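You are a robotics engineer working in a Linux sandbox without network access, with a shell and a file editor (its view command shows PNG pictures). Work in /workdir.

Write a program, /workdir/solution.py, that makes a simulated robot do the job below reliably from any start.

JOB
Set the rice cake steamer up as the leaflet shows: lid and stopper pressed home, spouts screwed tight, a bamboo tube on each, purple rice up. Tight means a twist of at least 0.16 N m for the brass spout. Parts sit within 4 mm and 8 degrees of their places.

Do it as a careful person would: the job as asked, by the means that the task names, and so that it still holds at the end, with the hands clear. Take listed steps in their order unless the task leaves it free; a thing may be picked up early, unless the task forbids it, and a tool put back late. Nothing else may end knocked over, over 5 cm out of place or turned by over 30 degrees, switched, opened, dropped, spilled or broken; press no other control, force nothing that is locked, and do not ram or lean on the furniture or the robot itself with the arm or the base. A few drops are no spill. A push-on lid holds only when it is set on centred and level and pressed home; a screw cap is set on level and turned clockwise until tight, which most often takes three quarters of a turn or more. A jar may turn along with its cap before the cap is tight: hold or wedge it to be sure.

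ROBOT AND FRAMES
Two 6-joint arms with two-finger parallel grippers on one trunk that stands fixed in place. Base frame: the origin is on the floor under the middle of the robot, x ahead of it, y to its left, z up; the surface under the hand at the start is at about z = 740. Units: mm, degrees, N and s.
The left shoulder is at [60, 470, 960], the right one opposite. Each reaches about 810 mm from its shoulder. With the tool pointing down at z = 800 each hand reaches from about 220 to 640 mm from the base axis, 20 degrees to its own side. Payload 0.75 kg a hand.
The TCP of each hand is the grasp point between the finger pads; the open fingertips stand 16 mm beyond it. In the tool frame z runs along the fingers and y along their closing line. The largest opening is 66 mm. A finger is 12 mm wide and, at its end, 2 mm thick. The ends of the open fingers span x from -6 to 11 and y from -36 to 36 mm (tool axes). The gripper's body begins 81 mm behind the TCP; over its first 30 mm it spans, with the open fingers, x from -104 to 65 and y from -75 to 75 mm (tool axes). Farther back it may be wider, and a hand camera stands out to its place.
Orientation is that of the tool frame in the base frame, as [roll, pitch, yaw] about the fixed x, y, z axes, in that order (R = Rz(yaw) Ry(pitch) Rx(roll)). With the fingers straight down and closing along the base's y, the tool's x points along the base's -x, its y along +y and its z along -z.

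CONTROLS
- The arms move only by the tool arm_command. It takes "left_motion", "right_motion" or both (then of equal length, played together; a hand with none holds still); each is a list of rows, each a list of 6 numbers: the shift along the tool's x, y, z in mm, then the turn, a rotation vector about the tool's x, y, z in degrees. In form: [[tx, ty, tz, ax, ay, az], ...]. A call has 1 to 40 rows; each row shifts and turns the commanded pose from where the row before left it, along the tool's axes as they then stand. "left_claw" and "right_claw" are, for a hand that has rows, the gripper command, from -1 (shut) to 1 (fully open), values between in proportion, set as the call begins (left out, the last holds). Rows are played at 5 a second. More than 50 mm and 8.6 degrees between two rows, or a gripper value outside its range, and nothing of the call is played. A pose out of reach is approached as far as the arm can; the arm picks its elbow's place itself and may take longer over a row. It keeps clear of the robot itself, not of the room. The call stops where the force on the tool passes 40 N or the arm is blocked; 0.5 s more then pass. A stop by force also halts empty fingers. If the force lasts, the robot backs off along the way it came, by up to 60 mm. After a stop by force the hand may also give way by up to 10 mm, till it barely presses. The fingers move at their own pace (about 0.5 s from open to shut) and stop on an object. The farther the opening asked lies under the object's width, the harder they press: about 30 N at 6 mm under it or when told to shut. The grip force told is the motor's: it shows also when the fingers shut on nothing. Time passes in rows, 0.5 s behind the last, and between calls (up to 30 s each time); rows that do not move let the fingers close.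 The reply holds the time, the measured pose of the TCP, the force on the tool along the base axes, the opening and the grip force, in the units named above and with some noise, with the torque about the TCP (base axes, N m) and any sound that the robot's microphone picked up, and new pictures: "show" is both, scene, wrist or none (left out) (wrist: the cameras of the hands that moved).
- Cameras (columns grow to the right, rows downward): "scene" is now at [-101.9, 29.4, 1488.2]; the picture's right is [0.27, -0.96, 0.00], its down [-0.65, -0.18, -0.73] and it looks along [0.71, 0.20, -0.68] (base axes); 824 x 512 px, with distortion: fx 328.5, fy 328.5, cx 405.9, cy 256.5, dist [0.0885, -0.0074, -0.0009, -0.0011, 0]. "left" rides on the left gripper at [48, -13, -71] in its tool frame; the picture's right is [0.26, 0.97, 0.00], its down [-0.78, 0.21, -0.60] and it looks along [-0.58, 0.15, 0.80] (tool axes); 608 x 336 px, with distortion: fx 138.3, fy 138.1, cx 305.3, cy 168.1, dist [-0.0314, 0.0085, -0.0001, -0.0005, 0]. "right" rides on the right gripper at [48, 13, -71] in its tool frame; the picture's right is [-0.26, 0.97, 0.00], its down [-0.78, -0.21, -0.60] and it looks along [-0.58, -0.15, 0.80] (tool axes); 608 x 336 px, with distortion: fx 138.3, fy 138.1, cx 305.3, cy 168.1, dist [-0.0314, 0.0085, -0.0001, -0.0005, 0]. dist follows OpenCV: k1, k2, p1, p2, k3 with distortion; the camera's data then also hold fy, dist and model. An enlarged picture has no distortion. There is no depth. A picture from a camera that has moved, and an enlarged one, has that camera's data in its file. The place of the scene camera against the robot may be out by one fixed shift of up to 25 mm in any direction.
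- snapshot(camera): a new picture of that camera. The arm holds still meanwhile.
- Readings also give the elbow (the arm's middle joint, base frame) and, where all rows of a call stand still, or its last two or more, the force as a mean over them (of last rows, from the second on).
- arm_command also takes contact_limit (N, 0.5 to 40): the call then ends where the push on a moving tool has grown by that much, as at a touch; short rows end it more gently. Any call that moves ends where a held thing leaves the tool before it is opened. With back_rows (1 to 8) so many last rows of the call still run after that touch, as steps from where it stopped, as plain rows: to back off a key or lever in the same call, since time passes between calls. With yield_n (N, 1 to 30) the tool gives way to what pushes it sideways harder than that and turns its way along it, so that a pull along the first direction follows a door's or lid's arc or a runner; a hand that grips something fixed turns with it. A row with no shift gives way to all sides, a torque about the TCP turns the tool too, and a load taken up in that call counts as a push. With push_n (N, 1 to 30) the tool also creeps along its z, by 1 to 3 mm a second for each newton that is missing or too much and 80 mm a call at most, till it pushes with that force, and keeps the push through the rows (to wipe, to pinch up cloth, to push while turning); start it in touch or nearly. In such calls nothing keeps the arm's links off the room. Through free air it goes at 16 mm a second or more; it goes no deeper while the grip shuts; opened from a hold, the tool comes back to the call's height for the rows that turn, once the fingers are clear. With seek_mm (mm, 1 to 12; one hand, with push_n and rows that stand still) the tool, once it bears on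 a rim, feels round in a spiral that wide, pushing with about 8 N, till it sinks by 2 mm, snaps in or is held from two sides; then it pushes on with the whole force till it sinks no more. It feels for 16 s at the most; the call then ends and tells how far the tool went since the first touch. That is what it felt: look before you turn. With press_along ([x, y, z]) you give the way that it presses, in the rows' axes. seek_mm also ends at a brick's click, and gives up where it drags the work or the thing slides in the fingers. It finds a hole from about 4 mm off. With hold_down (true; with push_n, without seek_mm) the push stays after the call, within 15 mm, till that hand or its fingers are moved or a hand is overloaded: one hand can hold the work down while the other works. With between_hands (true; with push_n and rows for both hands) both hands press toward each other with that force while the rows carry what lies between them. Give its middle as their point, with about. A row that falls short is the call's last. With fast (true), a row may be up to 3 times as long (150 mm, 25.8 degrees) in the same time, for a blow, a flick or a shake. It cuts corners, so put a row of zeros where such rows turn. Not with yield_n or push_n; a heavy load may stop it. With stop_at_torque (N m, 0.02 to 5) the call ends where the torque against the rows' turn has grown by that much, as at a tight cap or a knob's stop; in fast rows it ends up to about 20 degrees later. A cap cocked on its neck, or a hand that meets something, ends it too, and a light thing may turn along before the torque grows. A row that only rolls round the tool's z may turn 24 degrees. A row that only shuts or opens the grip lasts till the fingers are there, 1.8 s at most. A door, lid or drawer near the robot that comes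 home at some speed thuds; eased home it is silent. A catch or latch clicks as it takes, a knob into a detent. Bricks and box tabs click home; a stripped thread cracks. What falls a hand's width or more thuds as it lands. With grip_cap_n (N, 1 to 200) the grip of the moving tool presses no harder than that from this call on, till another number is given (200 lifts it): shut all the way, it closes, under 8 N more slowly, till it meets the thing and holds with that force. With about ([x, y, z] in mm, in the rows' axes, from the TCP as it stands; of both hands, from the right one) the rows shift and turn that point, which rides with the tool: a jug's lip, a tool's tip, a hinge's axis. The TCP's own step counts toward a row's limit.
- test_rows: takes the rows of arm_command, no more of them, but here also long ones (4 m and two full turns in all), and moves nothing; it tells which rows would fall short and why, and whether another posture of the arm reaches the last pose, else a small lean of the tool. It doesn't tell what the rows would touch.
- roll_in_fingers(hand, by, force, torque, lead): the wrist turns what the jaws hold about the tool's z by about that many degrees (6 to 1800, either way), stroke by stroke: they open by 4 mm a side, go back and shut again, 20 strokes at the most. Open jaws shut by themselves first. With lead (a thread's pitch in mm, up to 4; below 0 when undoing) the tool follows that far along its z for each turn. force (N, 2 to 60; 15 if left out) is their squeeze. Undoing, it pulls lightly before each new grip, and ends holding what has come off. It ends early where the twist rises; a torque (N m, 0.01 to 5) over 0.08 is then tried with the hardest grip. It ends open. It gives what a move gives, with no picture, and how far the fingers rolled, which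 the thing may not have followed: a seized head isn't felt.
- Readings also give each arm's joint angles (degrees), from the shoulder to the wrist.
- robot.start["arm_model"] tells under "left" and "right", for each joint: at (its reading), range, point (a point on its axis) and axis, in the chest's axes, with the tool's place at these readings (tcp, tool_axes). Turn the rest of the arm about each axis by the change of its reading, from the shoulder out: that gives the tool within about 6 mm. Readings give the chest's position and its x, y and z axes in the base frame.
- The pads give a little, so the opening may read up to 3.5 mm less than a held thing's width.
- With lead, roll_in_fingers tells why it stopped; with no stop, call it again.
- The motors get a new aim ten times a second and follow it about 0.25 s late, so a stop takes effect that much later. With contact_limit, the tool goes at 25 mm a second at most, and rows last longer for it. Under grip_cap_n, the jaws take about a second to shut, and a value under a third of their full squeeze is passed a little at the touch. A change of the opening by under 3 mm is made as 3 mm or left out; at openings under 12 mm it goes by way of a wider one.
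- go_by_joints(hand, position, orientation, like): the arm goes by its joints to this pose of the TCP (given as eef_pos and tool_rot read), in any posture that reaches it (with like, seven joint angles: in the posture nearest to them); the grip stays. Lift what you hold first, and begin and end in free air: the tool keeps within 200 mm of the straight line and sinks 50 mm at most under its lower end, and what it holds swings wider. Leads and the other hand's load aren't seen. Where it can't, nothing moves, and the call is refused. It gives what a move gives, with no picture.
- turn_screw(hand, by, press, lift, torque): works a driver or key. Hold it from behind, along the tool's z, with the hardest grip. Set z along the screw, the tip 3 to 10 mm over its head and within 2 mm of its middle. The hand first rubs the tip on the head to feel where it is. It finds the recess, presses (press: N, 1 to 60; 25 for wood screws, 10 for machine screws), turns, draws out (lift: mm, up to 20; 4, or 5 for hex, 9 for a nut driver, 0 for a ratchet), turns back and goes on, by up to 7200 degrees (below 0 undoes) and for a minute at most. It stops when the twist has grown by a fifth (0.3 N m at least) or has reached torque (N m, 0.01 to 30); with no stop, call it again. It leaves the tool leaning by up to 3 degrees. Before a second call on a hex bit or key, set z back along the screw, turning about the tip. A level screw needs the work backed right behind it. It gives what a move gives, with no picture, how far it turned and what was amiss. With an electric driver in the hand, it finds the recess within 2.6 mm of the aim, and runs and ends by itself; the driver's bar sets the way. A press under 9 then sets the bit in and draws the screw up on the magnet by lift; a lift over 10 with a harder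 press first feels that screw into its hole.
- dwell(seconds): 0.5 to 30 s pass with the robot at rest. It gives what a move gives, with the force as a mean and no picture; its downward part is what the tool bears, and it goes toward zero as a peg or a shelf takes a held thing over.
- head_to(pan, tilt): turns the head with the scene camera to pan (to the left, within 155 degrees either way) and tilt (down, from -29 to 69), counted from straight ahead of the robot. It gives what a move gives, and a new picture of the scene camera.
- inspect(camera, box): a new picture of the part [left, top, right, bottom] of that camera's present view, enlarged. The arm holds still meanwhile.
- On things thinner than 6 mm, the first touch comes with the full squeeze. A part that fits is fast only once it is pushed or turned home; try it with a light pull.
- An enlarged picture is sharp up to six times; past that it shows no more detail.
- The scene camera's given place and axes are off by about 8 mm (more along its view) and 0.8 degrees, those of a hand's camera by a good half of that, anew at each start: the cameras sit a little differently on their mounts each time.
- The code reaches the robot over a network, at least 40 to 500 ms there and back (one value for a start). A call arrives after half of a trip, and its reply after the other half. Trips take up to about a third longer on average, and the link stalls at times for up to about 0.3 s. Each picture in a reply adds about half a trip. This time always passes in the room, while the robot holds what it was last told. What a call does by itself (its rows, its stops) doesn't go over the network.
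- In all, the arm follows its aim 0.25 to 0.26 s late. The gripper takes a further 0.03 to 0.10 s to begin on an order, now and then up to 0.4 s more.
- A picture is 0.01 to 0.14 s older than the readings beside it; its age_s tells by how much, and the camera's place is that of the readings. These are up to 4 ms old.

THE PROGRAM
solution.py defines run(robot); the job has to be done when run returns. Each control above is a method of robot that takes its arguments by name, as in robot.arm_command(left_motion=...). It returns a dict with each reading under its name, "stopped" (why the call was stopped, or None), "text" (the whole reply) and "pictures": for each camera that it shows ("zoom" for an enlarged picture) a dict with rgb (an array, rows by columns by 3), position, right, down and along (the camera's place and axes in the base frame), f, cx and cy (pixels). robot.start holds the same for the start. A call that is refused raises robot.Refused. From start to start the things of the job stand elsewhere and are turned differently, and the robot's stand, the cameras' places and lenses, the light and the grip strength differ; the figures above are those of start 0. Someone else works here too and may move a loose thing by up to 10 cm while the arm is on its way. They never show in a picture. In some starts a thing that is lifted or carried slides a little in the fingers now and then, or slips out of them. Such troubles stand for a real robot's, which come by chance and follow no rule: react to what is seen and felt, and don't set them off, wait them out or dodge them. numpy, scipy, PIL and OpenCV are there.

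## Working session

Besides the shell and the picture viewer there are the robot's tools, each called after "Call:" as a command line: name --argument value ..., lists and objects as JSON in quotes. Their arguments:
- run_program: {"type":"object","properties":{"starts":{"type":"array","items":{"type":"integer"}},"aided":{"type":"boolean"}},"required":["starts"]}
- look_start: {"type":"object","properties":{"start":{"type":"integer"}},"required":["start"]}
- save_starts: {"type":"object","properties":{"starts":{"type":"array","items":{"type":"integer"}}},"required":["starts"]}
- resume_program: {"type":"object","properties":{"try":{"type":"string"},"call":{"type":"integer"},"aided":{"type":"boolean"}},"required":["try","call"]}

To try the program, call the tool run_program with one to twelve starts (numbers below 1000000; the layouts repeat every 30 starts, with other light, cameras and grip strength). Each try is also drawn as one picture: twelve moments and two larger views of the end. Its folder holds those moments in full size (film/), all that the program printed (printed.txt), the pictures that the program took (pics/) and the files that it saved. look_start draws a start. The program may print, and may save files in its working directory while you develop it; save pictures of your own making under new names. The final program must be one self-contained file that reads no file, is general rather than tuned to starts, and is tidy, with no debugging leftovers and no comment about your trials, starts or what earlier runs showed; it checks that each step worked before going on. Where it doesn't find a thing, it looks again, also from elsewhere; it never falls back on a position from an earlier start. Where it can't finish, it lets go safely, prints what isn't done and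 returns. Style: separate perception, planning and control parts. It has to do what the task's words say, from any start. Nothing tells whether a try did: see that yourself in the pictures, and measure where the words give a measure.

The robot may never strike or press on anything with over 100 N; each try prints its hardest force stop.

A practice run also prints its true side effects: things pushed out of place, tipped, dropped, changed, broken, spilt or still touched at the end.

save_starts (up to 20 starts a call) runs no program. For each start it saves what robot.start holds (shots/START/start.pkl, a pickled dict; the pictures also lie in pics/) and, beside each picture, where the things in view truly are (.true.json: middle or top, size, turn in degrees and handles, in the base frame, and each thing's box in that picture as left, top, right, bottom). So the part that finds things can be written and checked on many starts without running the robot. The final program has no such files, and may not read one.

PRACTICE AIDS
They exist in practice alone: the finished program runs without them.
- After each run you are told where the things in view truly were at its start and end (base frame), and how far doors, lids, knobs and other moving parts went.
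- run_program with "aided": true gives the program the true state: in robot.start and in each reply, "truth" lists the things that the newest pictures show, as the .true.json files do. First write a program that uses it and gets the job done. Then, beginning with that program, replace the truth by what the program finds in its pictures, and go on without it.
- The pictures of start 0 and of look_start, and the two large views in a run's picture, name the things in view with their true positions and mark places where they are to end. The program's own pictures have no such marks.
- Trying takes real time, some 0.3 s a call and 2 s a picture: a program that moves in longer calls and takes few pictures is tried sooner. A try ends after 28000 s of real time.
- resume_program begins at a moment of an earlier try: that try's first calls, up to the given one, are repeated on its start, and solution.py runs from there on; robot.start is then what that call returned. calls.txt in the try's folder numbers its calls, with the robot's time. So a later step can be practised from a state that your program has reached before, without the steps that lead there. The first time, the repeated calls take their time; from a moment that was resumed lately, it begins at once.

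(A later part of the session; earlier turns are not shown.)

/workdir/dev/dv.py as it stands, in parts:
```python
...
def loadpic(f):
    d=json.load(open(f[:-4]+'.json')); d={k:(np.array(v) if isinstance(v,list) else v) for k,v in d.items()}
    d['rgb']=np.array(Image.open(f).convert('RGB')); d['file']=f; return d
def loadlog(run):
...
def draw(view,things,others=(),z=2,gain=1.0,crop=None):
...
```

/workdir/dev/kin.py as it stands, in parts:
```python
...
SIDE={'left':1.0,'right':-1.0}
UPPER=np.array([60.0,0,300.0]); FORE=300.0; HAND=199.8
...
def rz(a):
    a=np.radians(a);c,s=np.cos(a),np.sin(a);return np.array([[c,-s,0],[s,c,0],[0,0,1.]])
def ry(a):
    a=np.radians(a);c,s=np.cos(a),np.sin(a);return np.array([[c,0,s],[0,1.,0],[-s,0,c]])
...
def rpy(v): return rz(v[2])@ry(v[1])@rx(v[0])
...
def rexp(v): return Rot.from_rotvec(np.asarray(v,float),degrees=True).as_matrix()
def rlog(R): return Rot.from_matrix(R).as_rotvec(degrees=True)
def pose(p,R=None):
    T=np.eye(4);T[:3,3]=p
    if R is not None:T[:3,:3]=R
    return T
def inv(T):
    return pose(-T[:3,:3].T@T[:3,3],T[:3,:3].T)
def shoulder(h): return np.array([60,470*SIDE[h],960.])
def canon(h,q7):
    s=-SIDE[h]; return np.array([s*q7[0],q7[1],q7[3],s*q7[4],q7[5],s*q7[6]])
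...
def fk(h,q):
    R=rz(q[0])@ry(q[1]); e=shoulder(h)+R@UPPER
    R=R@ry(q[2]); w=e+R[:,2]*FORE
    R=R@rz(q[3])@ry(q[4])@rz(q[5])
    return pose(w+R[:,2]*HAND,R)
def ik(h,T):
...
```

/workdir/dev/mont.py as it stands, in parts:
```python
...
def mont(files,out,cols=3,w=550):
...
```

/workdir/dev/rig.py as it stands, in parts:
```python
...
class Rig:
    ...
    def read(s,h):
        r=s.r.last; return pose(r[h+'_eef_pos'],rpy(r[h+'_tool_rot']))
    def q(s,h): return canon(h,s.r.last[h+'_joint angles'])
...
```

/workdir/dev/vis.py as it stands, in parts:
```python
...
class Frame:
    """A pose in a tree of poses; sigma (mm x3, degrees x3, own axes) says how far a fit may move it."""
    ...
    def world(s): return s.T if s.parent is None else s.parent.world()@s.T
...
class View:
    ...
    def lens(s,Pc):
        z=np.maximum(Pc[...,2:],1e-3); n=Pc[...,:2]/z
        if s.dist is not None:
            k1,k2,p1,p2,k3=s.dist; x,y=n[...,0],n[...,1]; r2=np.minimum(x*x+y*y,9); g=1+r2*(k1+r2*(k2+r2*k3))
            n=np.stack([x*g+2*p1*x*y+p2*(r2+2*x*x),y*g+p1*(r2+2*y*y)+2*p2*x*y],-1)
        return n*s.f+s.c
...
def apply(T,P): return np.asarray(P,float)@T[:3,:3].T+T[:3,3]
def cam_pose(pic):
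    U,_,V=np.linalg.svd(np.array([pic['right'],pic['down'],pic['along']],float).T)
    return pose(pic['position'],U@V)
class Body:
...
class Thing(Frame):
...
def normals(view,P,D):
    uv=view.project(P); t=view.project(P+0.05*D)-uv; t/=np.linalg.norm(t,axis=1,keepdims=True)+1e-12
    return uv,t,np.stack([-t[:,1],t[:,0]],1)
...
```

```bash
cd /workdir; ls runs dev; ls runs/006_start6/pics | wc -l; cut -c1-170 runs/006_start6/printed.txt | head -32
```

```text
dev:
a1.py
dv.py
e1.py
e2.py
e3.py
kin.py
mk.sh
mont.py
rig.py
vis.py

runs:
002_start0
003_start0
004_start0
005_start0
006_start2
006_start3
006_start6
006_start9
102
1 l t2.2 [ 332.8  519.4 1053.9] err [ 2.8 -0.6 -6.1] [-0.3  1.7 -0.1] F [2.8, 0.9, 1.5] T [-0.02, 0.04, 0.01] gap 66.1 0.1  
2 r t4.1 [ 331.9 -519.3 1053.8] err [ 1.9  0.7 -6.2] [0.2 1.7 0.1] F [3.4, -0.2, 2.0] T [0.04, 0.1, 0.01] gap 66.1 0.1  
7 l t8.6 [ 331.5  519.7 1052.7] err [ 1.5 -0.3 -7.3] [-0.3  1.8 -0. ] F [2.6, 0.0, 1.1] T [-0.04, 0.06, 0.02] gap 66.1 0.1  
10 l t11.3 [ 331.7  520.  1053. ] err [ 1.7  0.  -7. ] [-0.3  1.4  0. ] F [2.8, 0.1, -0.4] T [0.04, -0.03, -0.03] gap 32.9 0.1  
13 l t14.1 [ 331.4  520.3 1052.8] err [ 1.4  0.3 -7.2] [-0.1  1.4 -0. ] F [1.2, -0.1, 0.9] T [-0.05, 0.01, -0.02] gap 10.1 0.0  
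16 l t16.7 [ 331.3  520.  1052.8] err [ 1.3  0.  -7.2] [-0.4  1.3  0.1] F [1.7, -1.1, 0.2] T [-0.01, -0.04, 0.03] gap 66.1 0.0  
17 l t19.7 [367.4 200.1 976. ] err [-2.4  3.6 -4.9] [ 0.8  0.6 -0.3] F [-2.3, 2.8, -1.2] T [0.08, 0.03, 0.01] gap 66.1 0.1  
19 l t23.1 [302.6 220.1 964.5] err [  1.   -0.1 -10.7] [1.4 1.2 0.5] F [3.3, -2.5, 0.9] T [0.05, 0.08, 0.0] gap 66.1 0.1  
21 l t25.0 [379.1 126.1 956.7] err [-1.2  4.1 -6.8] [0.6 0.7 0.1] F [-3.6, 3.9, -1.0] T [-0.03, -0.05, -0.01] gap 66.1 0.0  
23 l t27.4 [421.7 299.3 964.8] err [  0.4  -1.4 -14.5] [0.8 2.  0.2] F [2.7, -2.2, 0.7] T [0.06, 0.07, 0.01] gap 66.1 0.0  
25 l t31.9 [315.1 246.4 960.6] err [ 1.   0.7 -7.8] [ 0.9  1.3 -0.1] F [2.7, -0.7, 0.6] T [0.01, 0.06, -0.02] gap 66.1 0.0  
27 l t36.4 [299.7 287.6 907.5] err [-3.2  3.3 -3.4] [0.3 0.5 0.7] F [-1.8, 1.0, -0.4] T [-0.01, -0.05, 0.03] gap 66.1 0.1  
29 l t38.1 [334.9 185.5 897.7] err [-2.1  4.8 -4.4] [ 0.3  0.4 -0.1] F [-2.2, 1.7, -1.2] T [-0.02, -0.03, -0.02] gap 66.1 0.1  
31 l t41.8 [299.7 333.8 965.4] err [ -2.1  -0.1 -12.7] [ 1.   2.2 -0.4] F [-1.1, -0.7, -1.4] T [-0.06, -0.05, -0.03] gap 66.1 0.0  
33 l t46.4 [306.6  85.4 923.2] err [  0.6   2.3 -16.2] [1.6 1.  0.8] F [1.7, -3.2, -1.0] T [0.07, -0.01, 0.04] gap 66.1 0.0  
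35 l t49.0 [368.8 238.1 963.9] err [ -2.7   0.9 -17.4] [ 1.6  2.1 -0.5] F [0.1, 1.2, -1.5] T [-0.03, -0.06, -0.03] gap 66.1 0.1  
37 l t52.2 [324.8 191.8 905.6] err [-1.3  3.4 -3.5] [ 0.3  0.2 -0.1] F [-1.9, 0.2, 0.2] T [0.0, 0.03, -0.01] gap 66.1 0.0  
39 l t53.8 [330.2 235.9 940.3] err [ -0.1  -0.1 -11.3] [1.2 1.6 0.2] F [2.8, -2.4, -1.0] T [0.01, 0.09, 0.04] gap 66.1 0.0  
41 l t57.8 [435.4 285.9 889.7] err [-5.8  1.1 -5.3] [0.7 1.  0.1] F [-2.9, 1.3, 0.2] T [0.01, 0.09, -0.01] gap 66.1 0.1  
43 l t59.6 [400.  204.6 931.7] err [-1.7  2.6 -5.1] [ 0.3  0.8 -0. ] F [-2.5, 3.6, -1.1] T [-0.07, -0.05, 0.0] gap 66.1 0.0  
45 l t61.2 [388.2 250.2 962.3] err [  0.6  -0.9 -14. ] [ 1.6  1.4 -0. ] F [3.4, -2.4, -0.1] T [0.05, 0.03, 0.0] gap 66.1 0.0  
47 l t63.3 [457.  164.7 942.5] err [-1.5  3.6 -6.7] [0.8 0.7 0.8] F [-4.6, 3.3, -0.8] T [-0.05, -0.08, -0.02] gap 66.1 0.0  
49 l t64.7 [ 414.8  161.8 1005.1] err [  2.1   0.7 -24.9] [1.7 2.1 0. ] F [0.3, 0.2, -2.2] T [-0.04, -0.11, 0.0] gap 66.1 0.1  
50 l t67.4 [ 332.6  519.5 1053.8] err [ 2.6 -0.5 -6.2] [-0.2  1.6 -0.3] F [3.1, 0.1, 0.9] T [-0.05, 0.08, 0.02] gap 66.1 0.0  
51 r t69.3 [ 330.2 -520.1 1055.2] err [ 0.2 -0.1 -4.8] [-0.   1.1  0. ] F [0.1, 0.3, -0.4] T [-0.01, 0.01, -0.03] gap 66.1 0.1  
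54 r t72.1 [ 330.2 -520.1 1055.2] err [ 0.2 -0.1 -4.8] [-0.   1.1  0. ] F [0.3, 0.3, -0.1] T [-0.03, 0.01, -0.03] gap 32.9 0.0  
57 r t74.9 [ 330.2 -520.  1055.3] err [ 0.2  0.  -4.7] [0.1 1.1 0. ] F [0.0, -0.4, -1.0] T [-0.01, 0.02, -0.03] gap 10.1 0.1  
60 r t77.4 [ 330.1 -519.9 1055.4] err [ 0.1  0.1 -4.6] [0.1 1.1 0. ] F [0.5, -0.2, -1.2] T [-0.04, -0.03, -0.02] gap 66.1 0.2  
61 r t80.3 [398.9 -73.7 994.7] err [-1.7 -3.9 -8.2] [-1.1  0.8  0.2] F [-1.6, -2.8, -1.0] T [-0.07, 0.03, -0.04] gap 66.1 0.0  
63 r t85.4 [365.7 -61.5 977.3] err [  1.3  -0.9 -21. ] [-2.1  1.5 -0.3] F [2.0, 2.5, 1.4] T [0.0, 0.04, 0.0] gap 66.1 0.0  
65 r t90.1 [ 315.7 -129.3  933.2] err [ -0.6   0.5 -16.1] [-1.6  1.1  0.3] F [2.0, 2.8, -0.7] T [0.08, -0.07, 0.02] gap 66.1 0.0  
67 r t92.0 [ 310.5 -103.   984. ] err [ 0.  -2.3 -6. ] [-0.6  0.4  0.3] F [-2.0, -2.7, -1.5] T [0.06, -0.04, -0.01] gap 66.1 0.1  
```

Call:
run_program --starts '[2,9]' --aided true

```text
start 2: the simulator could not run this start; take another

start 9: the simulator could not run this start; take another
```

```bash
cd /workdir; ls -la --time-style=full-iso runs/ runs/006_start2 runs/006_start3 runs/006_start9 runs/007* | cut -c24-; tail -n 3 runs/00[67]_start[239]/printed.txt; ps aux --sort=-%cpu | head -8 | cut -c1-200
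```

```text
nt 4096 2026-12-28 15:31:51.282023860 +0000 .
nt 4096 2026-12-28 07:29:43.710023860 +0000 ..
nt 4096 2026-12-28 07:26:34.510023860 +0000 002_start0
nt 4096 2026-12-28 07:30:40.658023860 +0000 003_start0
nt 4096 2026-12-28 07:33:51.826023860 +0000 004_start0
nt 4096 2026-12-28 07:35:33.426023860 +0000 005_start0
nt 4096 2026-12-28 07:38:30.038023860 +0000 006_start2
nt 4096 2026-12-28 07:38:29.130023860 +0000 006_start3
nt 4096 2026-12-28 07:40:28.426023860 +0000 006_start6
nt 4096 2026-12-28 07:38:29.538023860 +0000 006_start9
nt 4096 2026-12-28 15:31:52.606023860 +0000 007_start2
nt 4096 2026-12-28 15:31:52.598023860 +0000 007_start9



nt   4096 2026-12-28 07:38:30.038023860 +0000 .
nt   4096 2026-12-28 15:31:51.282023860 +0000 ..
nt   4096 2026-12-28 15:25:09.498023860 +0000 .link
nt 181330 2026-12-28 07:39:37.610023860 +0000 log.pkl
nt   4096 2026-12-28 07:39:37.591633081 +0000 pics
nt   3917 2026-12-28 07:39:36.842023860 +0000 printed.txt
nt   7773 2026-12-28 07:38:29.118193636 +0000 solution.py



nt   4096 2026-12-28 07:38:29.130023860 +0000 .
nt   4096 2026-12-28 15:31:51.282023860 +0000 ..
nt   4096 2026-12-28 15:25:08.362023860 +0000 .link
nt 236620 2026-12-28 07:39:55.962023860 +0000 log.pkl
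nt   4096 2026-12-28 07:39:55.932939341 +0000 pics
nt   5102 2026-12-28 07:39:55.262023860 +0000 printed.txt
nt   7773 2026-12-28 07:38:27.948799702 +0000 solution.py



nt   4096 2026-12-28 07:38:29.538023860 +0000 .
nt   4096 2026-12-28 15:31:51.282023860 +0000 ..
nt   4096 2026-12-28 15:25:08.806023860 +0000 .link
nt 133839 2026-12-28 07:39:14.730023860 +0000 log.pkl
nt   4096 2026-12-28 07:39:14.710023860 +0000 pics
nt   2635 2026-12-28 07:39:14.118023860 +0000 printed.txt
nt   7773 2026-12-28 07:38:28.334307114 +0000 solution.py



nt   4096 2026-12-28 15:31:52.606023860 +0000 .
nt   4096 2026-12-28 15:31:51.282023860 +0000 ..
nt   4096 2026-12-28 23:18:31.734023860 +0000 .link
nt 181352 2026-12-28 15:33:18.610023860 +0000 log.pkl
nt   4096 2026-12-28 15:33:18.599038781 +0000 pics
nt   3929 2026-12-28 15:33:17.638023860 +0000 printed.txt
nt   7773 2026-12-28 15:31:51.297915909 +0000 solution.py



nt   4096 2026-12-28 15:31:52.598023860 +0000 .
nt   4096 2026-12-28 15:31:51.282023860 +0000 ..
nt   4096 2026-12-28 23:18:31.314023860 +0000 .link
nt 133861 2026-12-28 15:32:52.542023860 +0000 log.pkl
nt   4096 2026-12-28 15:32:52.535006168 +0000 pics
nt   2636 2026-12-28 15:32:51.782023860 +0000 printed.txt
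nt   7773 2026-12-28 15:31:50.861323210 +0000 solution.py
==> runs/006_start2/printed.txt <==
60 r t68.4 [ 413.2 -143.5  967.1] err [-2.8 -4.8 -7. ] [-0.8  1.3  0. ] F [-3.1, -2.9, -0.3] T [-0.08, 0.11, -0.06] gap 66.1 0.0  
62 r t71.3 [ 487.7 -119.5  936.7] err [-2.3 -1.  -8.2] [-0.8  0.7 -0.2] F [-5.5, -5.4, -1.7] T [0.04, -0.08, -0.01] gap 66.1 0.2  
64 r t75.3 [ 430.7 -149.4  913.7] err [ -0.8  -2.  -22.1] [-1.7  2.1  0.3] F [4.6, 4.2, 0.3] T [-0.08, 0.08, 0.03] gap 66.1 0.0  

==> runs/006_start3/printed.txt <==
79 r t91.0 [ 511.2 -111.6  955.9] err [-2.3 -1.8 -9. ] [-0.9  0.6  0.6] F [-5.6, -3.4, -1.5] T [-0.01, -0.05, 0.04] gap 65.9 0.1  
81 r t92.4 [ 528.5 -192.4  958.4] err [-2.9  0.5 -7.8] [-0.3  1.1 -0.1] F [-7.0, -3.8, -1.0] T [0.07, -0.02, 0.0] gap 65.9 0.0  
83 r t96.7 [ 488.6 -192.8  945.6] err [ -0.8   0.6 -21.5] [-1.   2.5  0.2] F [4.5, 1.2, -0.2] T [0.0, 0.05, 0.05] gap 65.9 0.1  

==> runs/006_start9/printed.txt <==
41 l t44.9 [419.2 299.2 970. ] err [ -1.7   0.5 -18.4] [1.2 2.4 0.2] F [0.6, -0.4, -1.2] T [-0.06, -0.04, 0.0] gap 65.9 0.1  
43 l t47.4 [365.  117.8 915.7] err [-2.7  4.8 -5.9] [0.8 0.8 0. ] F [-2.6, 3.0, 0.3] T [0.04, 0.05, -0.02] gap 65.9 0.1  
45 l t50.6 [422.8 339.  885.2] err [ -2.7   0.1 -13.7] [0.8 1.9 0.3] F [3.2, -1.0, -0.9] T [0.03, 0.09, 0.01] gap 65.9 0.0  

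==> runs/007_start2/printed.txt <==
60 r t68.4 [ 413.2 -143.4  967.2] err [-2.8 -4.7 -6.9] [-1.   1.2 -0.2] F [-3.8, -3.1, -0.2] T [-0.01, 0.05, -0.05] gap 66.1 0.0  
62 r t71.3 [ 487.4 -119.4  936.5] err [-2.6 -0.9 -8.4] [-0.7  0.6  0.1] F [-6.2, -4.3, -1.5] T [0.01, -0.05, -0.01] gap 66.1 0.1  
64 r t75.3 [ 431.4 -149.6  913.9] err [ -0.1  -2.2 -21.9] [-1.8  2.1  0.1] F [3.5, 4.3, -0.5] T [-0.03, 0.06, 0.02] gap 66.1 0.0  

==> runs/007_start9/printed.txt <==
41 l t44.9 [418.9 298.9 970.9] err [ -2.    0.2 -17.5] [1.1 2.2 0.2] F [0.4, -0.7, -0.5] T [-0.05, -0.03, -0.03] gap 65.9 0.1  
43 l t47.4 [365.6 118.3 915.9] err [-2.1  5.3 -5.7] [ 0.9  0.8 -0.1] F [-2.1, 2.4, -0.6] T [0.07, 0.07, 0.01] gap 65.9 0.2  
45 l t50.6 [422.9 339.2 885.6] err [ -2.6   0.3 -13.3] [0.8 2.2 0.4] F [3.4, -1.3, -0.8] T [0.02, 0.12, -0.01] gap 65.9 0.0  
USER       PID %CPU %MEM    VSZ   RSS TTY      STAT START   TIME COMMAND
agent     1617 11.1  0.0   5508  2712 ?        S    23:18   0:00 bash /dev/fd/3
root      1528  0.2  0.0      0     0 ?        I    23:18   0:00 [kworker/0:0-events]
root      1611  0.1  0.0      0     0 ?        I    23:18   0:00 [kdamond.0]
root      1525  0.1  0.0      0     0 ?        I    23:18   0:00 [kworker/1:0-virtio_vsock]
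root         1  0.0  0.2  61796 11048 ?        S<Ll 07:23   0:31 /process_api --firecracker-init --addr 0.0.0.0:2024 --max-ws-buffer-size 32768 --block-local-connections --log-vsock-port 5002 --contro
root        11  0.0  0.0      0     0 ?        I    07:23   0:03 [kworker/0:1-cgroup_pidlist_destroy]
```

```bash
cd /workdir/dev && cat > guard.py <<'EOF'
import signal as _sig
def _late(*a): raise SystemExit('development watchdog: real-time budget used up')
_sig.signal(_sig.SIGALRM,_late); _sig.alarm(600)
EOF
cat > mk.sh <<'EOF'
#!/bin/bash
cd /workdir/dev; cat guard.py kin.py rig.py "$@" > ../solution.py
EOF
cat > shapes.py <<'EOF'
LID=[Body([(73,0),(73,9.5),(81,9.5),(81,12),(13.7,12),(13.7,40)],[(81,12),(81,9.5),(13.7,12),(13.7,40),(9,39.5)])]+[Body([(6.6,12),(6.6,20.5),(5,22.4)],[(3.8,22.4),(6.6,12)],at=55.2*rz(90+a)[:2,0]) for a in (0,120,240)]
BOILER=[Body([(75,0),(77.8,3),(77.8,105)],[(77.8,105),(75.3,105),(76,0),(78.5,31),(78.5,64)])]
CORK=[Body([(8,0),(9.2,12),(13.6,12),(14,14),(14,25),(11,29)],[(11,29),(14,25),(13.6,12),(8,0)])]
SPOUT=[Body([(15,0),(15,12),(10.6,12),(10.6,31.5),(7.6,40)],[(15,0),(15,12),(10.6,12),(7.6,40),(5.6,40)])]
TUBE=[Body([(16.5,0),(16.5,42),(18.3,43),(18.3,116.5),(16.5,117.5),(16.5,150)],[(16.5,0),(18.3,42),(16.5,117.5),(16.5,150),(12,150)])]
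class Rim:
    def __init__(s,a=120,b=135,top=14,low=2): s.a,s.b,s.top,s.low=a,b,top,low
    def contour(s,eye,step):
        P=[];D=[]
        for k,(a,b) in enumerate([(s.a,s.b),(s.b,s.a)]*2):
            n,d=rz(90*k)[:,0],rz(90*k)[:,1]; t=np.linspace(-b+20,b-20,int(np.clip(b/step,6,40)))[:,None]
            P.append(n*a+t*d+[0,0,s.low if eye@n>a+20 else s.top]); D.append(d+0*t)
        return np.vstack(P),np.vstack(D)
    def hides(s,P,eye,grow): return np.zeros(len(P),bool)
TRAY=[Rim()]
def from_truth(o):
    c=np.array(o['centre']); n=o['name']; Rm=rz(o['yaw'])@ry(o['tilt'] if o['tilt']>3 else 0)
    if 'tray' in n: return Thing(TRAY,pose([c[0],c[1],740],Rm))
    sh,h={'steamer boiler':(BOILER,52),'steamer lid':(LID,20),'cork stopper':(CORK,14),'brass spout':(SPOUT,20),'bamboo tube':(TUBE,75)}.get(n,(None,0))
    if sh: return Thing(sh,pose(c-h*Rm[:,2],Rm))
CAM={}
EOF
cat > a2.py <<'EOF'
for f in ('kin','vis','dv','shapes'): exec(open(f'/workdir/dev/{f}.py').read())
def rot_search(view,things,tool,reach=18):
    P,D=map(np.vstack,zip(*[t.contour(view,things) for t in things]))
    k=max(1,len(P)//250); P,D=P[::k],D[::k]; uv,t,n=normals(view,P,D)
    img=cv2.GaussianBlur(view.img,(0,0),1.2); gx=cv2.Sobel(img,-1,1,0)/8; gy=cv2.Sobel(img,-1,0,1)/8
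    C=view.frame.world(); Pc=apply(inv(C),P); best=(-1,None)
    for a in np.arange(-7,7.1,1):
        for b in np.arange(-7,7.1,1):
            for c in (-4,-2,0,2,4):
                p=np.round(view.lens(Pc@rexp([a,b,c]))).astype(int); x=np.clip(p[:,0],0,view.w-1); y=np.clip(p[:,1],0,view.h-1)
                m=np.linalg.norm(gx[y,x]*n[:,:1]+gy[y,x]*n[:,1:],axis=1); s=(m/(m+.06)).mean()
                if s>best[0]: best=(s,[a,b,c])
    tool.T=C@pose([0,0,0],rexp(best[1]))@inv(view.frame.T)
out=[];ims=[]
for run in ['006_start6','006_start2','006_start3','006_start9']:
    L=loadlog('/workdir/runs/'+run); seen={}
    for n,kw,d in L:
        for o in d.get('truth',[]): seen[(o['name'],tuple(o['centre']))]=o
    things=[t for t in map(from_truth,seen.values()) if t]
    for i,(n,kw,d) in enumerate(L):
        if n=='snapshot' and L[i-1][0]=='go_by_joints':
            h=kw['camera']; pic=loadpic(d['pictures'][h]['file']); st=d['state']
            Tr=pose(st[h+'_eef_pos'],rpy(st[h+'_tool_rot'])); q=canon(h,st[h+'_joint angles'])
            mount=inv(Tr)@cam_pose(pic)
            if h not in CAM: CAM[h]=mount; print(h,'has readings' if 'left_eef_pos' in d else 'no readings',mount[:3].round(4))
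            tool=Frame(Tr,sigma=[10,10,10,4,4,4]); v=View(pic,Frame(mount,tool))
            rot_search(v,things,tool); s=fit([(v,t) for t in things],[tool],things,scales=(4,3,2,1.5,1,.7,.7))
            E=tool.T@inv(Tr); sc=np.mean(s[s>0])
            out.append((run,h,q,Tr,tool.T,sc))
            if run=='006_start6': print(h,q.round(0),(tool.T[:3,3]-Tr[:3,3]).round(1),rlog(E[:3,:3]).round(1),round(sc,2))
            if len(out)%12==1: ims.append(draw(v,things,things,z=1))
pickle.dump(out,open('cal.pkl','wb')); mont(ims[:6],'/workdir/viz/m.png',3,608)
EOF
timeout 500 python3 a2.py
```

```text
left no readings [[  0.26  -0.78  -0.57  46.53]
 [  0.97   0.21   0.15 -13.01]
 [ -0.    -0.59   0.8  -70.37]]
left [ -41.   12.   91.    0.   78. -158.] [ 1.6 -0.   4.7] [-0.5 -2.   5.7] 0.69
left [-46.   2. 106.   0.  74.  17.] [ -1.9 -10.7   2.7] [-0.5 -2.4  5.5] 0.56
left [-47.  24.  76.  -0.  81.  11.] [-2.3 -8.4  1.8] [-1.1 -2.3  5.2] 0.44
left [-25.  11.  94.  -0.  77. 101.] [-1.3 -4.7  3.8] [ 0.5 -1.5  5.3] 0.67
left [ -34.  -19.  138.  -28.   27. -155.] [-1.4 -1.   2.9] [-1.5  1.3  4.2] 0.62
left [-37.  -2. 124.  -0.  60.  96.] [-2.6 -6.   5.3] [-0.  -1.1  5.1] 0.49
left [-46.  14. 103.  -0.  63.  84.] [-4.1 -6.6  1.8] [-0.8 -1.2  5.1] 0.54
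left [ -37.   14.  101.   11.  106. -111.] [ 7.3 -9.4 10.9] [ 4.1 -4.2  0.4] 0.78
left [-69.  11. 112.  48.  40. 145.] [-4.1 -7.3  4.8] [-4.1  1.5  3. ] 0.56
left [-37.   9.  97.   0.  77.  43.] [-2.5 -9.3  3.4] [-0.  -2.3  5.5] 0.63
left [ -40.   22.   93.  -12.   82. -113.] [ 4.8 -4.4  1.3] [ 2.2 -1.7  5.1] 0.62
left [ -41.    5.  107.   -0.   70. -112.] [ 2.  -4.7  4.2] [ 0.3 -2.6  5.2] 0.54
left [-26.  19.  98.   0.  64. 106.] [-1.8 -4.5  3. ] [ 0.4 -1.4  5. ] 0.53
left [-46.  25.  82.  16.  85.  60.] [-1.5 -9.9  2.2] [-0.9 -3.1  4.6] 0.66
left [-34.  11.  95.   1.  76.  76.] [-2.2 -6.8  3.3] [-0.  -1.7  5.4] 0.68
left [-38.  32.  67.   0.  83. 140.] [-2.7 -4.   2.6] [ 0.2 -1.8  5.3] 0.55
right no readings [[ -0.26  -0.78  -0.58  46.13]
 [  0.97  -0.21  -0.15  13.88]
 [  0.    -0.6    0.8  -71.59]]
right [ 48.  21.  76.   5.  65. 152.] [-1.3 -5.1  5.9] [-0.6  1.9  0.1] 0.56
right [  54.   19.   81.   -3.   62. -151.] [-2.9 -1.6  5.1] [-0.8  1.5 -0.2] 0.47
right [ 53.  18.  91.   0.  74. 118.] [ 2.4 -2.6  8.8] [-1.   1.5 -0.6] 0.48
right [ 56.  18.  80.   0.  82. 166.] [-2.7 -4.9  8.6] [-0.8  1.4  0.2] 0.42
right [ 46.  10.  95.   0.  77. -70.] [1.5 1.  8.5] [-0.3  1.5 -0. ] 0.48
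right [ 33.  18.  90.   0.  74. -13.] [ 4.8 -0.7  7.5] [-0.1  1.9 -0. ] 0.4
right [ 34.  -8. 125.  31.  32. 107.] [-1.2 -5.4  3.6] [0.2 2.3 0.4] 0.48
right [60. 39. 47.  0. 95. 94.] [ 6.7 -5.   8.8] [-1.1  1.5 -0.3] 0.5
right [ 35.   3. 112.   0.  68.  16.] [ 4.  -1.7  6.2] [-0.7  1.4 -0.6] 0.42
right [ 48.   3. 100.  -0.  78.  15.] [ 4.1 -1.9  8.5] [-0.7  1.2 -0.2] 0.44
right [ 37.   2. 103.   0.  77. 100.] [ 0.6 -4.3  6.8] [-1.   1.5 -0. ] 0.5
right [ 16. -10. 140. 100.  25. -12.] [ 0.3 -2.2  4.9] [1.6 0.2 0.8] 0.52
right [  29.   19.   77.    0.   84. -166.] [-1.6  0.4  7.2] [-0.2  2.1 -0. ] 0.56
right [ 54.  32.  66.   0.  82. 128.] [ 1.8 -3.7  6.4] [-1.5  1.7 -0.3] 0.61
right [ 34.  15.  89.   0.  78. 138.] [-1.4 -5.7 10.2] [0.4 1.8 0.6] 0.52
right [ 37.  28.  68.  -0.  85. -55.] [ 2.7  1.1 11. ] [-0.3  1.4 -0.3] 0.62
```

View /workdir/viz/m.png

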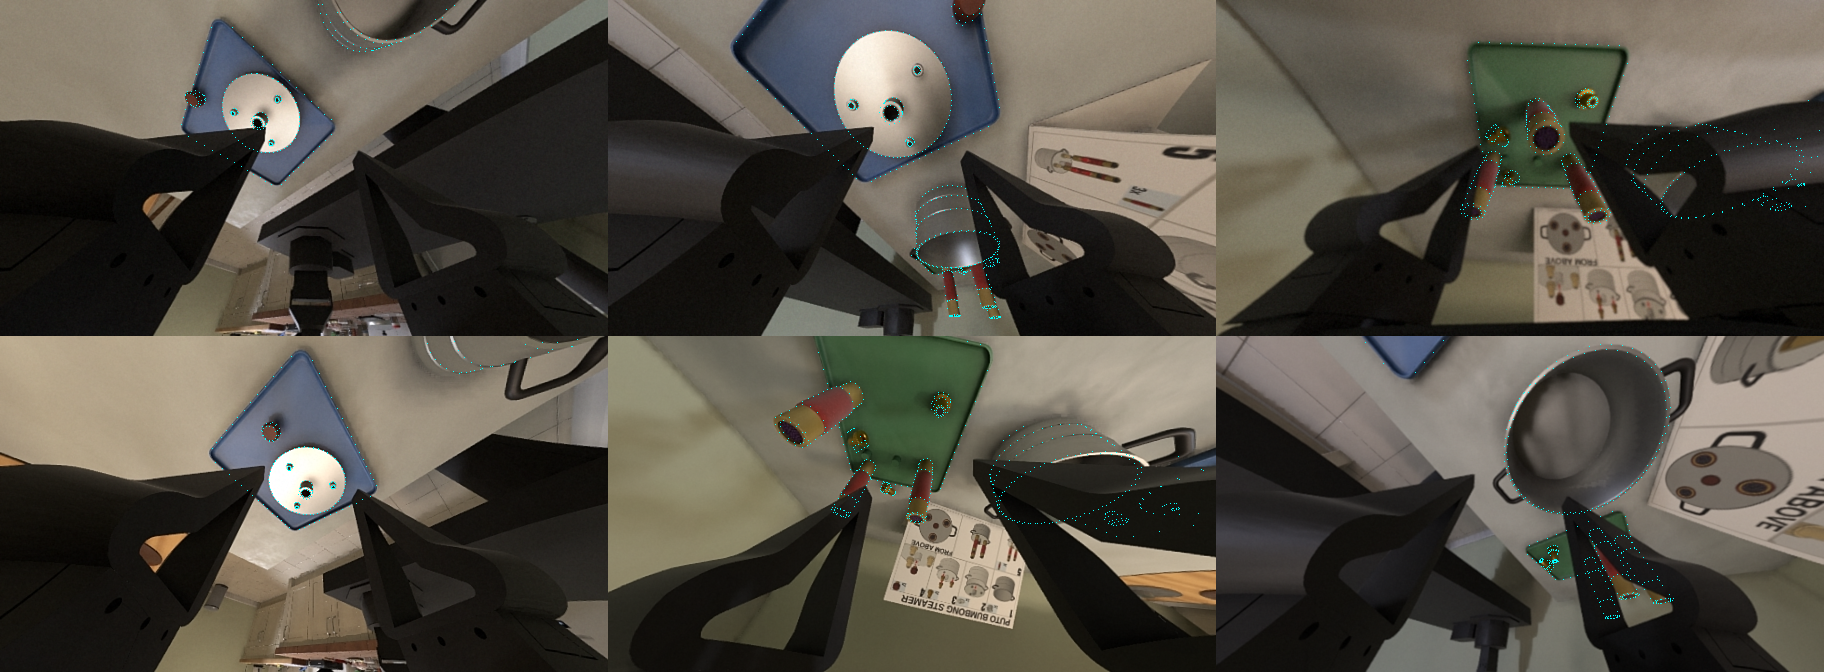

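```bash
cd /workdir/dev && python3 - <<'EOF'
s=open('a2.py').read()
s=s.replace("""            mount=inv(Tr)@cam_pose(pic)
""","""            s0=L[0][2]; mount=inv(pose(s0[h+'_eef_pos'],rpy(s0[h+'_tool_rot'])))@cam_pose(s0['pictures'][h]); Tr=cam_pose(pic)@inv(mount)
            q=min(ik(h,Tr),key=lambda x:np.abs(x-q).max())
""").replace("if run=='006_start6': print","if 0: print")
open('a2.py','w').write(s)
EOF
timeout 500 python3 a2.py; cat > a3.py <<'EOF'
for f in ('kin','vis','dv','shapes'): exec(open(f'/workdir/dev/{f}.py').read())
from scipy.optimize import least_squares
out=pickle.load(open('cal.pkl','rb'))
def torques(h,q):
    S=shoulder(h); R=rz(q[0])@ry(q[1]); e=S+R@UPPER; R2=R@ry(q[2]); w=e+R2[:,2]*FORE; R3=R2@rz(q[3]); R4=R3@ry(q[4]); R5=R4@rz(q[5])
    ms=[(0.8,(S+e)/2+(e-S)*.2,1),(0.75,e+(w-e)*.55,2),(0.8,w+R5@[-10,0,75],5)]
    ax=[(1,S,R[:,1]),(2,e,R[:,1]),(3,w,R2[:,2]),(4,w,R3[:,1]),(5,w,R4[:,2])]
    return np.array([0]+[sum(np.cross(p-o,[0,0,-9.81*m])@a/1000 for m,p,k in ms if k>=j) for j,o,a in ax])
for run in ['006_start6','006_start2','006_start3','006_start9']:
  for h in SIDE:
    D=[o for o in out if o[0]==run and o[1]==h]
    if len(D)<10: continue
    def model(x,q): return pose(x[18:21])@fk(h,q+x[:6]+x[6:12]*torques(h,q))@pose(x[12:15],rexp(x[15:18]))
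    def res(x):
        return np.array([[*(M[:3,3]-o[4][:3,3]),*(3*rlog(M[:3,:3]@o[4][:3,:3].T))] for o in D for M in [model(x,o[2])]])
    for name,sig in (('off',[3]*6+[1e-3]*6+[4]*3+[.5]*3+[1e-3]*3),('off+sag',[3]*6+[1e-3,.3,.5,2,2,2]+[4]*3+[.5]*3+[1e-3]*3),('all',[3]*6+[1e-3,.3,.5,2,2,2]+[4]*3+[3]*3+[10]*3)):
        r=least_squares(lambda x:np.r_[res(x).ravel(),x/np.array(sig)],np.zeros(21),loss='soft_l1')
        e=np.abs(res(r.x)); print(run,h,name,'med',np.median(e,0)/[1,1,1,3,3,3],'\n    off',r.x[:6],'sag',r.x[7:12],'mount',r.x[12:18],'base',r.x[18:])
EOF
timeout 500 python3 a3.py
```

```text
left no readings [[  0.26  -0.78  -0.58  48.71]
 [  0.97   0.21   0.15 -11.12]
 [  0.    -0.6    0.8  -70.14]]
right no readings [[ -0.26  -0.78  -0.58  47.8 ]
 [  0.97  -0.21  -0.15  10.89]
 [  0.    -0.6    0.8  -71.06]]
006_start6 left off med [0.74 1.09 0.89 0.16 0.37 0.12] 
    off [-1.14 -0.05 -0.21  1.07 -1.   -6.64] sag [ 0.  0.  0. -0.  0.] mount [-2.11 -3.18 -2.29  0.14 -0.27 -0.08] base [-0. -0.  0.]
006_start6 left off+sag med [0.79 1.11 0.78 0.17 0.36 0.1 ] 
    off [-1.14 -0.08 -0.79  1.09 -1.09 -6.65] sag [ 0.01  0.18  0.1  -1.33  0.28] mount [-2.1  -3.36 -2.75  0.14 -0.28 -0.08] base [-0. -0. -0.]
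006_start6 left all med [0.94 0.53 0.74 0.17 0.29 0.12] 
    off [-0.3   0.01 -0.75  1.14 -1.13 -2.97] sag [ 0.01  0.15 -0.11 -0.81  0.42] mount [-2.12 -2.75 -4.09  0.07 -0.31 -2.96] base [-4.49 -4.4  -0.98]
006_start6 right off med [0.61 1.07 0.81 0.21 0.2  0.15] 
    off [-0.52  1.   -1.32  0.66  1.85 -0.4 ] sag [-0. -0. -0. -0.  0.] mount [-2.78 -1.68 -8.69  0.21 -0.03 -0.01] base [0. 0. 0.]
006_start6 right off+sag med [0.67 1.04 0.52 0.21 0.23 0.18] 
    off [-0.53  1.86 -0.75  0.68  1.9  -0.45] sag [-0.12 -0.18 -1.45 -0.86  0.23] mount [-2.57 -1.66 -9.28  0.18  0.   -0.01] base [0. 0. 0.]
006_start6 right all med [0.56 0.62 0.52 0.17 0.18 0.19] 
    off [-0.17  0.37  0.05  0.71  1.64 -0.06] sag [-0.03 -0.07 -0.65 -0.64  0.07] mount [-2.55 -1.46 -8.12  0.16 -0.02 -0.06] base [5.48 0.77 0.14]
006_start2 left off med [0.75 1.11 2.3  0.53 0.18 0.16] 
    off [-1.69 -0.03 -0.04  3.64 -1.18  0.36] sag [ 0.  0. -0. -0.  0.] mount [ 0.67 -2.98 -1.22  0.11 -0.4   0.01] base [-0. -0.  0.]
006_start2 left off+sag med [0.68 0.92 0.95 0.52 0.3  0.14] 
    off [-1.67 -1.52  1.77  3.58 -1.16  0.4 ] sag [ 0.22 -0.53 -0.4   0.66  0.32] mount [ 0.81 -3.18 -0.19  0.17 -0.35  0.01] base [ 0. -0.  0.]
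006_start2 left all med [0.63 1.3  1.17 0.38 0.25 0.08] 
    off [-1.14 -0.21  0.69  3.68 -1.7   0.43] sag [ 0.12 -0.22  0.18  1.23  0.31] mount [ 0.44 -3.24  4.38  0.12 -0.34  0.42] base [-3.93 -3.32  9.48]
006_start3 left off med [0.59 0.71 0.67 0.17 0.24 0.12] 
    off [ 0.06 -0.84  1.07 -1.41 -1.73 -2.53] sag [ 0. -0.  0. -0. -0.] mount [ 5.29 -0.04  2.37 -0.06  0.3  -0.05] base [-0.  0. -0.]
006_start3 left off+sag med [0.61 0.75 0.7  0.15 0.22 0.12] 
    off [ 0.06 -1.23  0.76 -1.43 -1.74 -2.53] sag [ 0.05  0.1   0.18 -0.31 -0.38] mount [ 5.29  0.    2.26 -0.07  0.32 -0.05] base [-0.  0. -0.]
006_start3 left all med [0.58 0.6  0.73 0.16 0.14 0.08] 
    off [ 0.3   0.07  0.33 -1.37 -1.28 -1.22] sag [-0.01 -0.15 -0.32 -0.11 -0.15] mount [ 5.47 -0.13  1.63 -0.07  0.32 -1.22] base [-4.84 -0.17 -0.59]
006_start3 right off med [0.84 1.27 1.12 0.18 0.38 0.31] 
    off [ 0.38  1.8  -2.29 -2.25  2.73 -1.66] sag [-0. -0. -0. -0.  0.] mount [ 5.13  0.56 -5.12  0.35 -0.17 -0.04] base [0. 0. 0.]
006_start3 right off+sag med [0.51 1.41 0.51 0.12 0.41 0.26] 
    off [ 0.4   3.36 -2.39 -2.25  2.82 -1.56] sag [-0.2  -0.   -0.99  0.25  0.44] mount [ 5.39  0.29 -5.21  0.39 -0.22 -0.04] base [0. 0. 0.]
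006_start3 right all med [0.29 0.31 0.34 0.06 0.07 0.08] 
    off [ 0.72  0.68 -0.49 -2.36  2.26 -0.61] sag [-0.07  0.2   0.38 -0.68  0.36] mount [ 4.87 -0.6  -2.95  0.39  0.03 -0.6 ] base [8.43 3.61 1.86]
006_start9 left off med [0.71 0.67 1.6  0.12 0.15 0.12] 
    off [ 0.7  -0.55  0.53 -2.26 -0.55 -1.94] sag [ 0.  0.  0.  0. -0.] mount [ 2.67 -1.12 -1.56  0.27 -0.21 -0.05] base [-0.  0.  0.]
006_start9 left off+sag med [0.85 0.68 0.62 0.12 0.22 0.12] 
    off [ 0.68 -1.64  0.63 -2.14 -0.47 -2.  ] sag [ 0.15 -0.03  1.23  0.66 -0.24] mount [ 2.48 -1.21 -0.92  0.31 -0.24 -0.05] base [-0.  0.  0.]
006_start9 left all med [0.84 0.36 0.49 0.06 0.23 0.11] 
    off [ 0.87 -0.41 -0.69 -2.15 -0.54 -0.93] sag [ 0.07  0.17  0.91  0.73 -0.33] mount [ 2.36 -1.33  0.06  0.31 -0.23 -0.93] base [-3.81  0.78  2.82]
```

```bash
cd /workdir/dev && cat > a4.py <<'EOF'
for f in ('kin','vis','dv','shapes'): exec(open(f'/workdir/dev/{f}.py').read())
L=loadlog('/workdir/runs/006_start3'); ims=[]
for i,(n,kw,d) in enumerate(L):
    if n=='snapshot' and L[i+1][0]=='inspect' and kw['camera']=='left':
        p=loadpic(d['pictures']['left']['file']); print(p['file'],d['state']['left_finger_gap'])
        im=(255*(p['rgb']/255.)**.55).astype(np.uint8)[90:,:]; im=cv2.resize(im,None,fx=3,fy=3,interpolation=cv2.INTER_CUBIC)
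        for x in range(0,608,20): cv2.line(im,(3*x+1,0),(3*x+1,8),(255,0,0)); cv2.putText(im,str(x),(3*x-8,20),0,.35,(255,0,0))
        for y in range(100,336,20): cv2.line(im,(0,3*(y-90)+1),(8,3*(y-90)+1),(255,0,0)); cv2.putText(im,str(y),(10,3*(y-90)+4),0,.35,(255,0,0))
        ims.append(im)
Image.fromarray(np.vstack([ims[0],ims[2]])).save('/workdir/viz/m.png')
EOF
python3 a4.py
```

```text
/workdir/runs/006_start3/pics/008_left.png 65.9
/workdir/runs/006_start3/pics/011_left.png 33.1
/workdir/runs/006_start3/pics/015_left.png 10.1Traceback (most recent call last):
  File "/workdir/dev/a4.py", line 4, in <module>
    if n=='snapshot' and L[i+1][0]=='inspect' and kw['camera']=='left':
                         ~^^^^^
IndexError: list index out of range
```

View /workdir/viz/m.png

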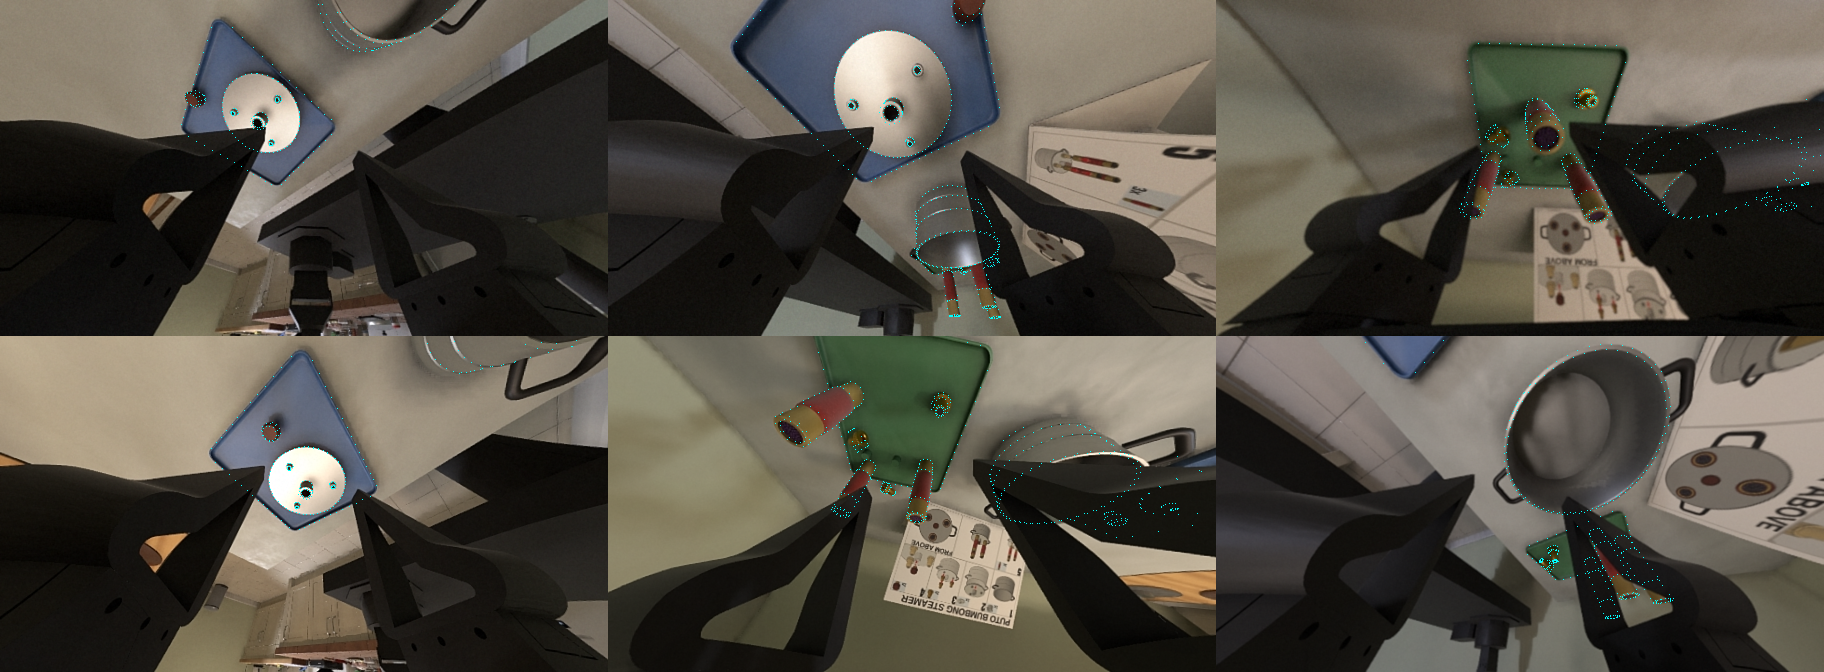

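```bash
cd /workdir/dev && sed -i 's/enumerate(L):/enumerate(L[:20]):/' a4.py && python3 a4.py
```

```text
/workdir/runs/006_start3/pics/008_left.png 65.9
/workdir/runs/006_start3/pics/011_left.png 33.1
/workdir/runs/006_start3/pics/015_left.png 10.1
```

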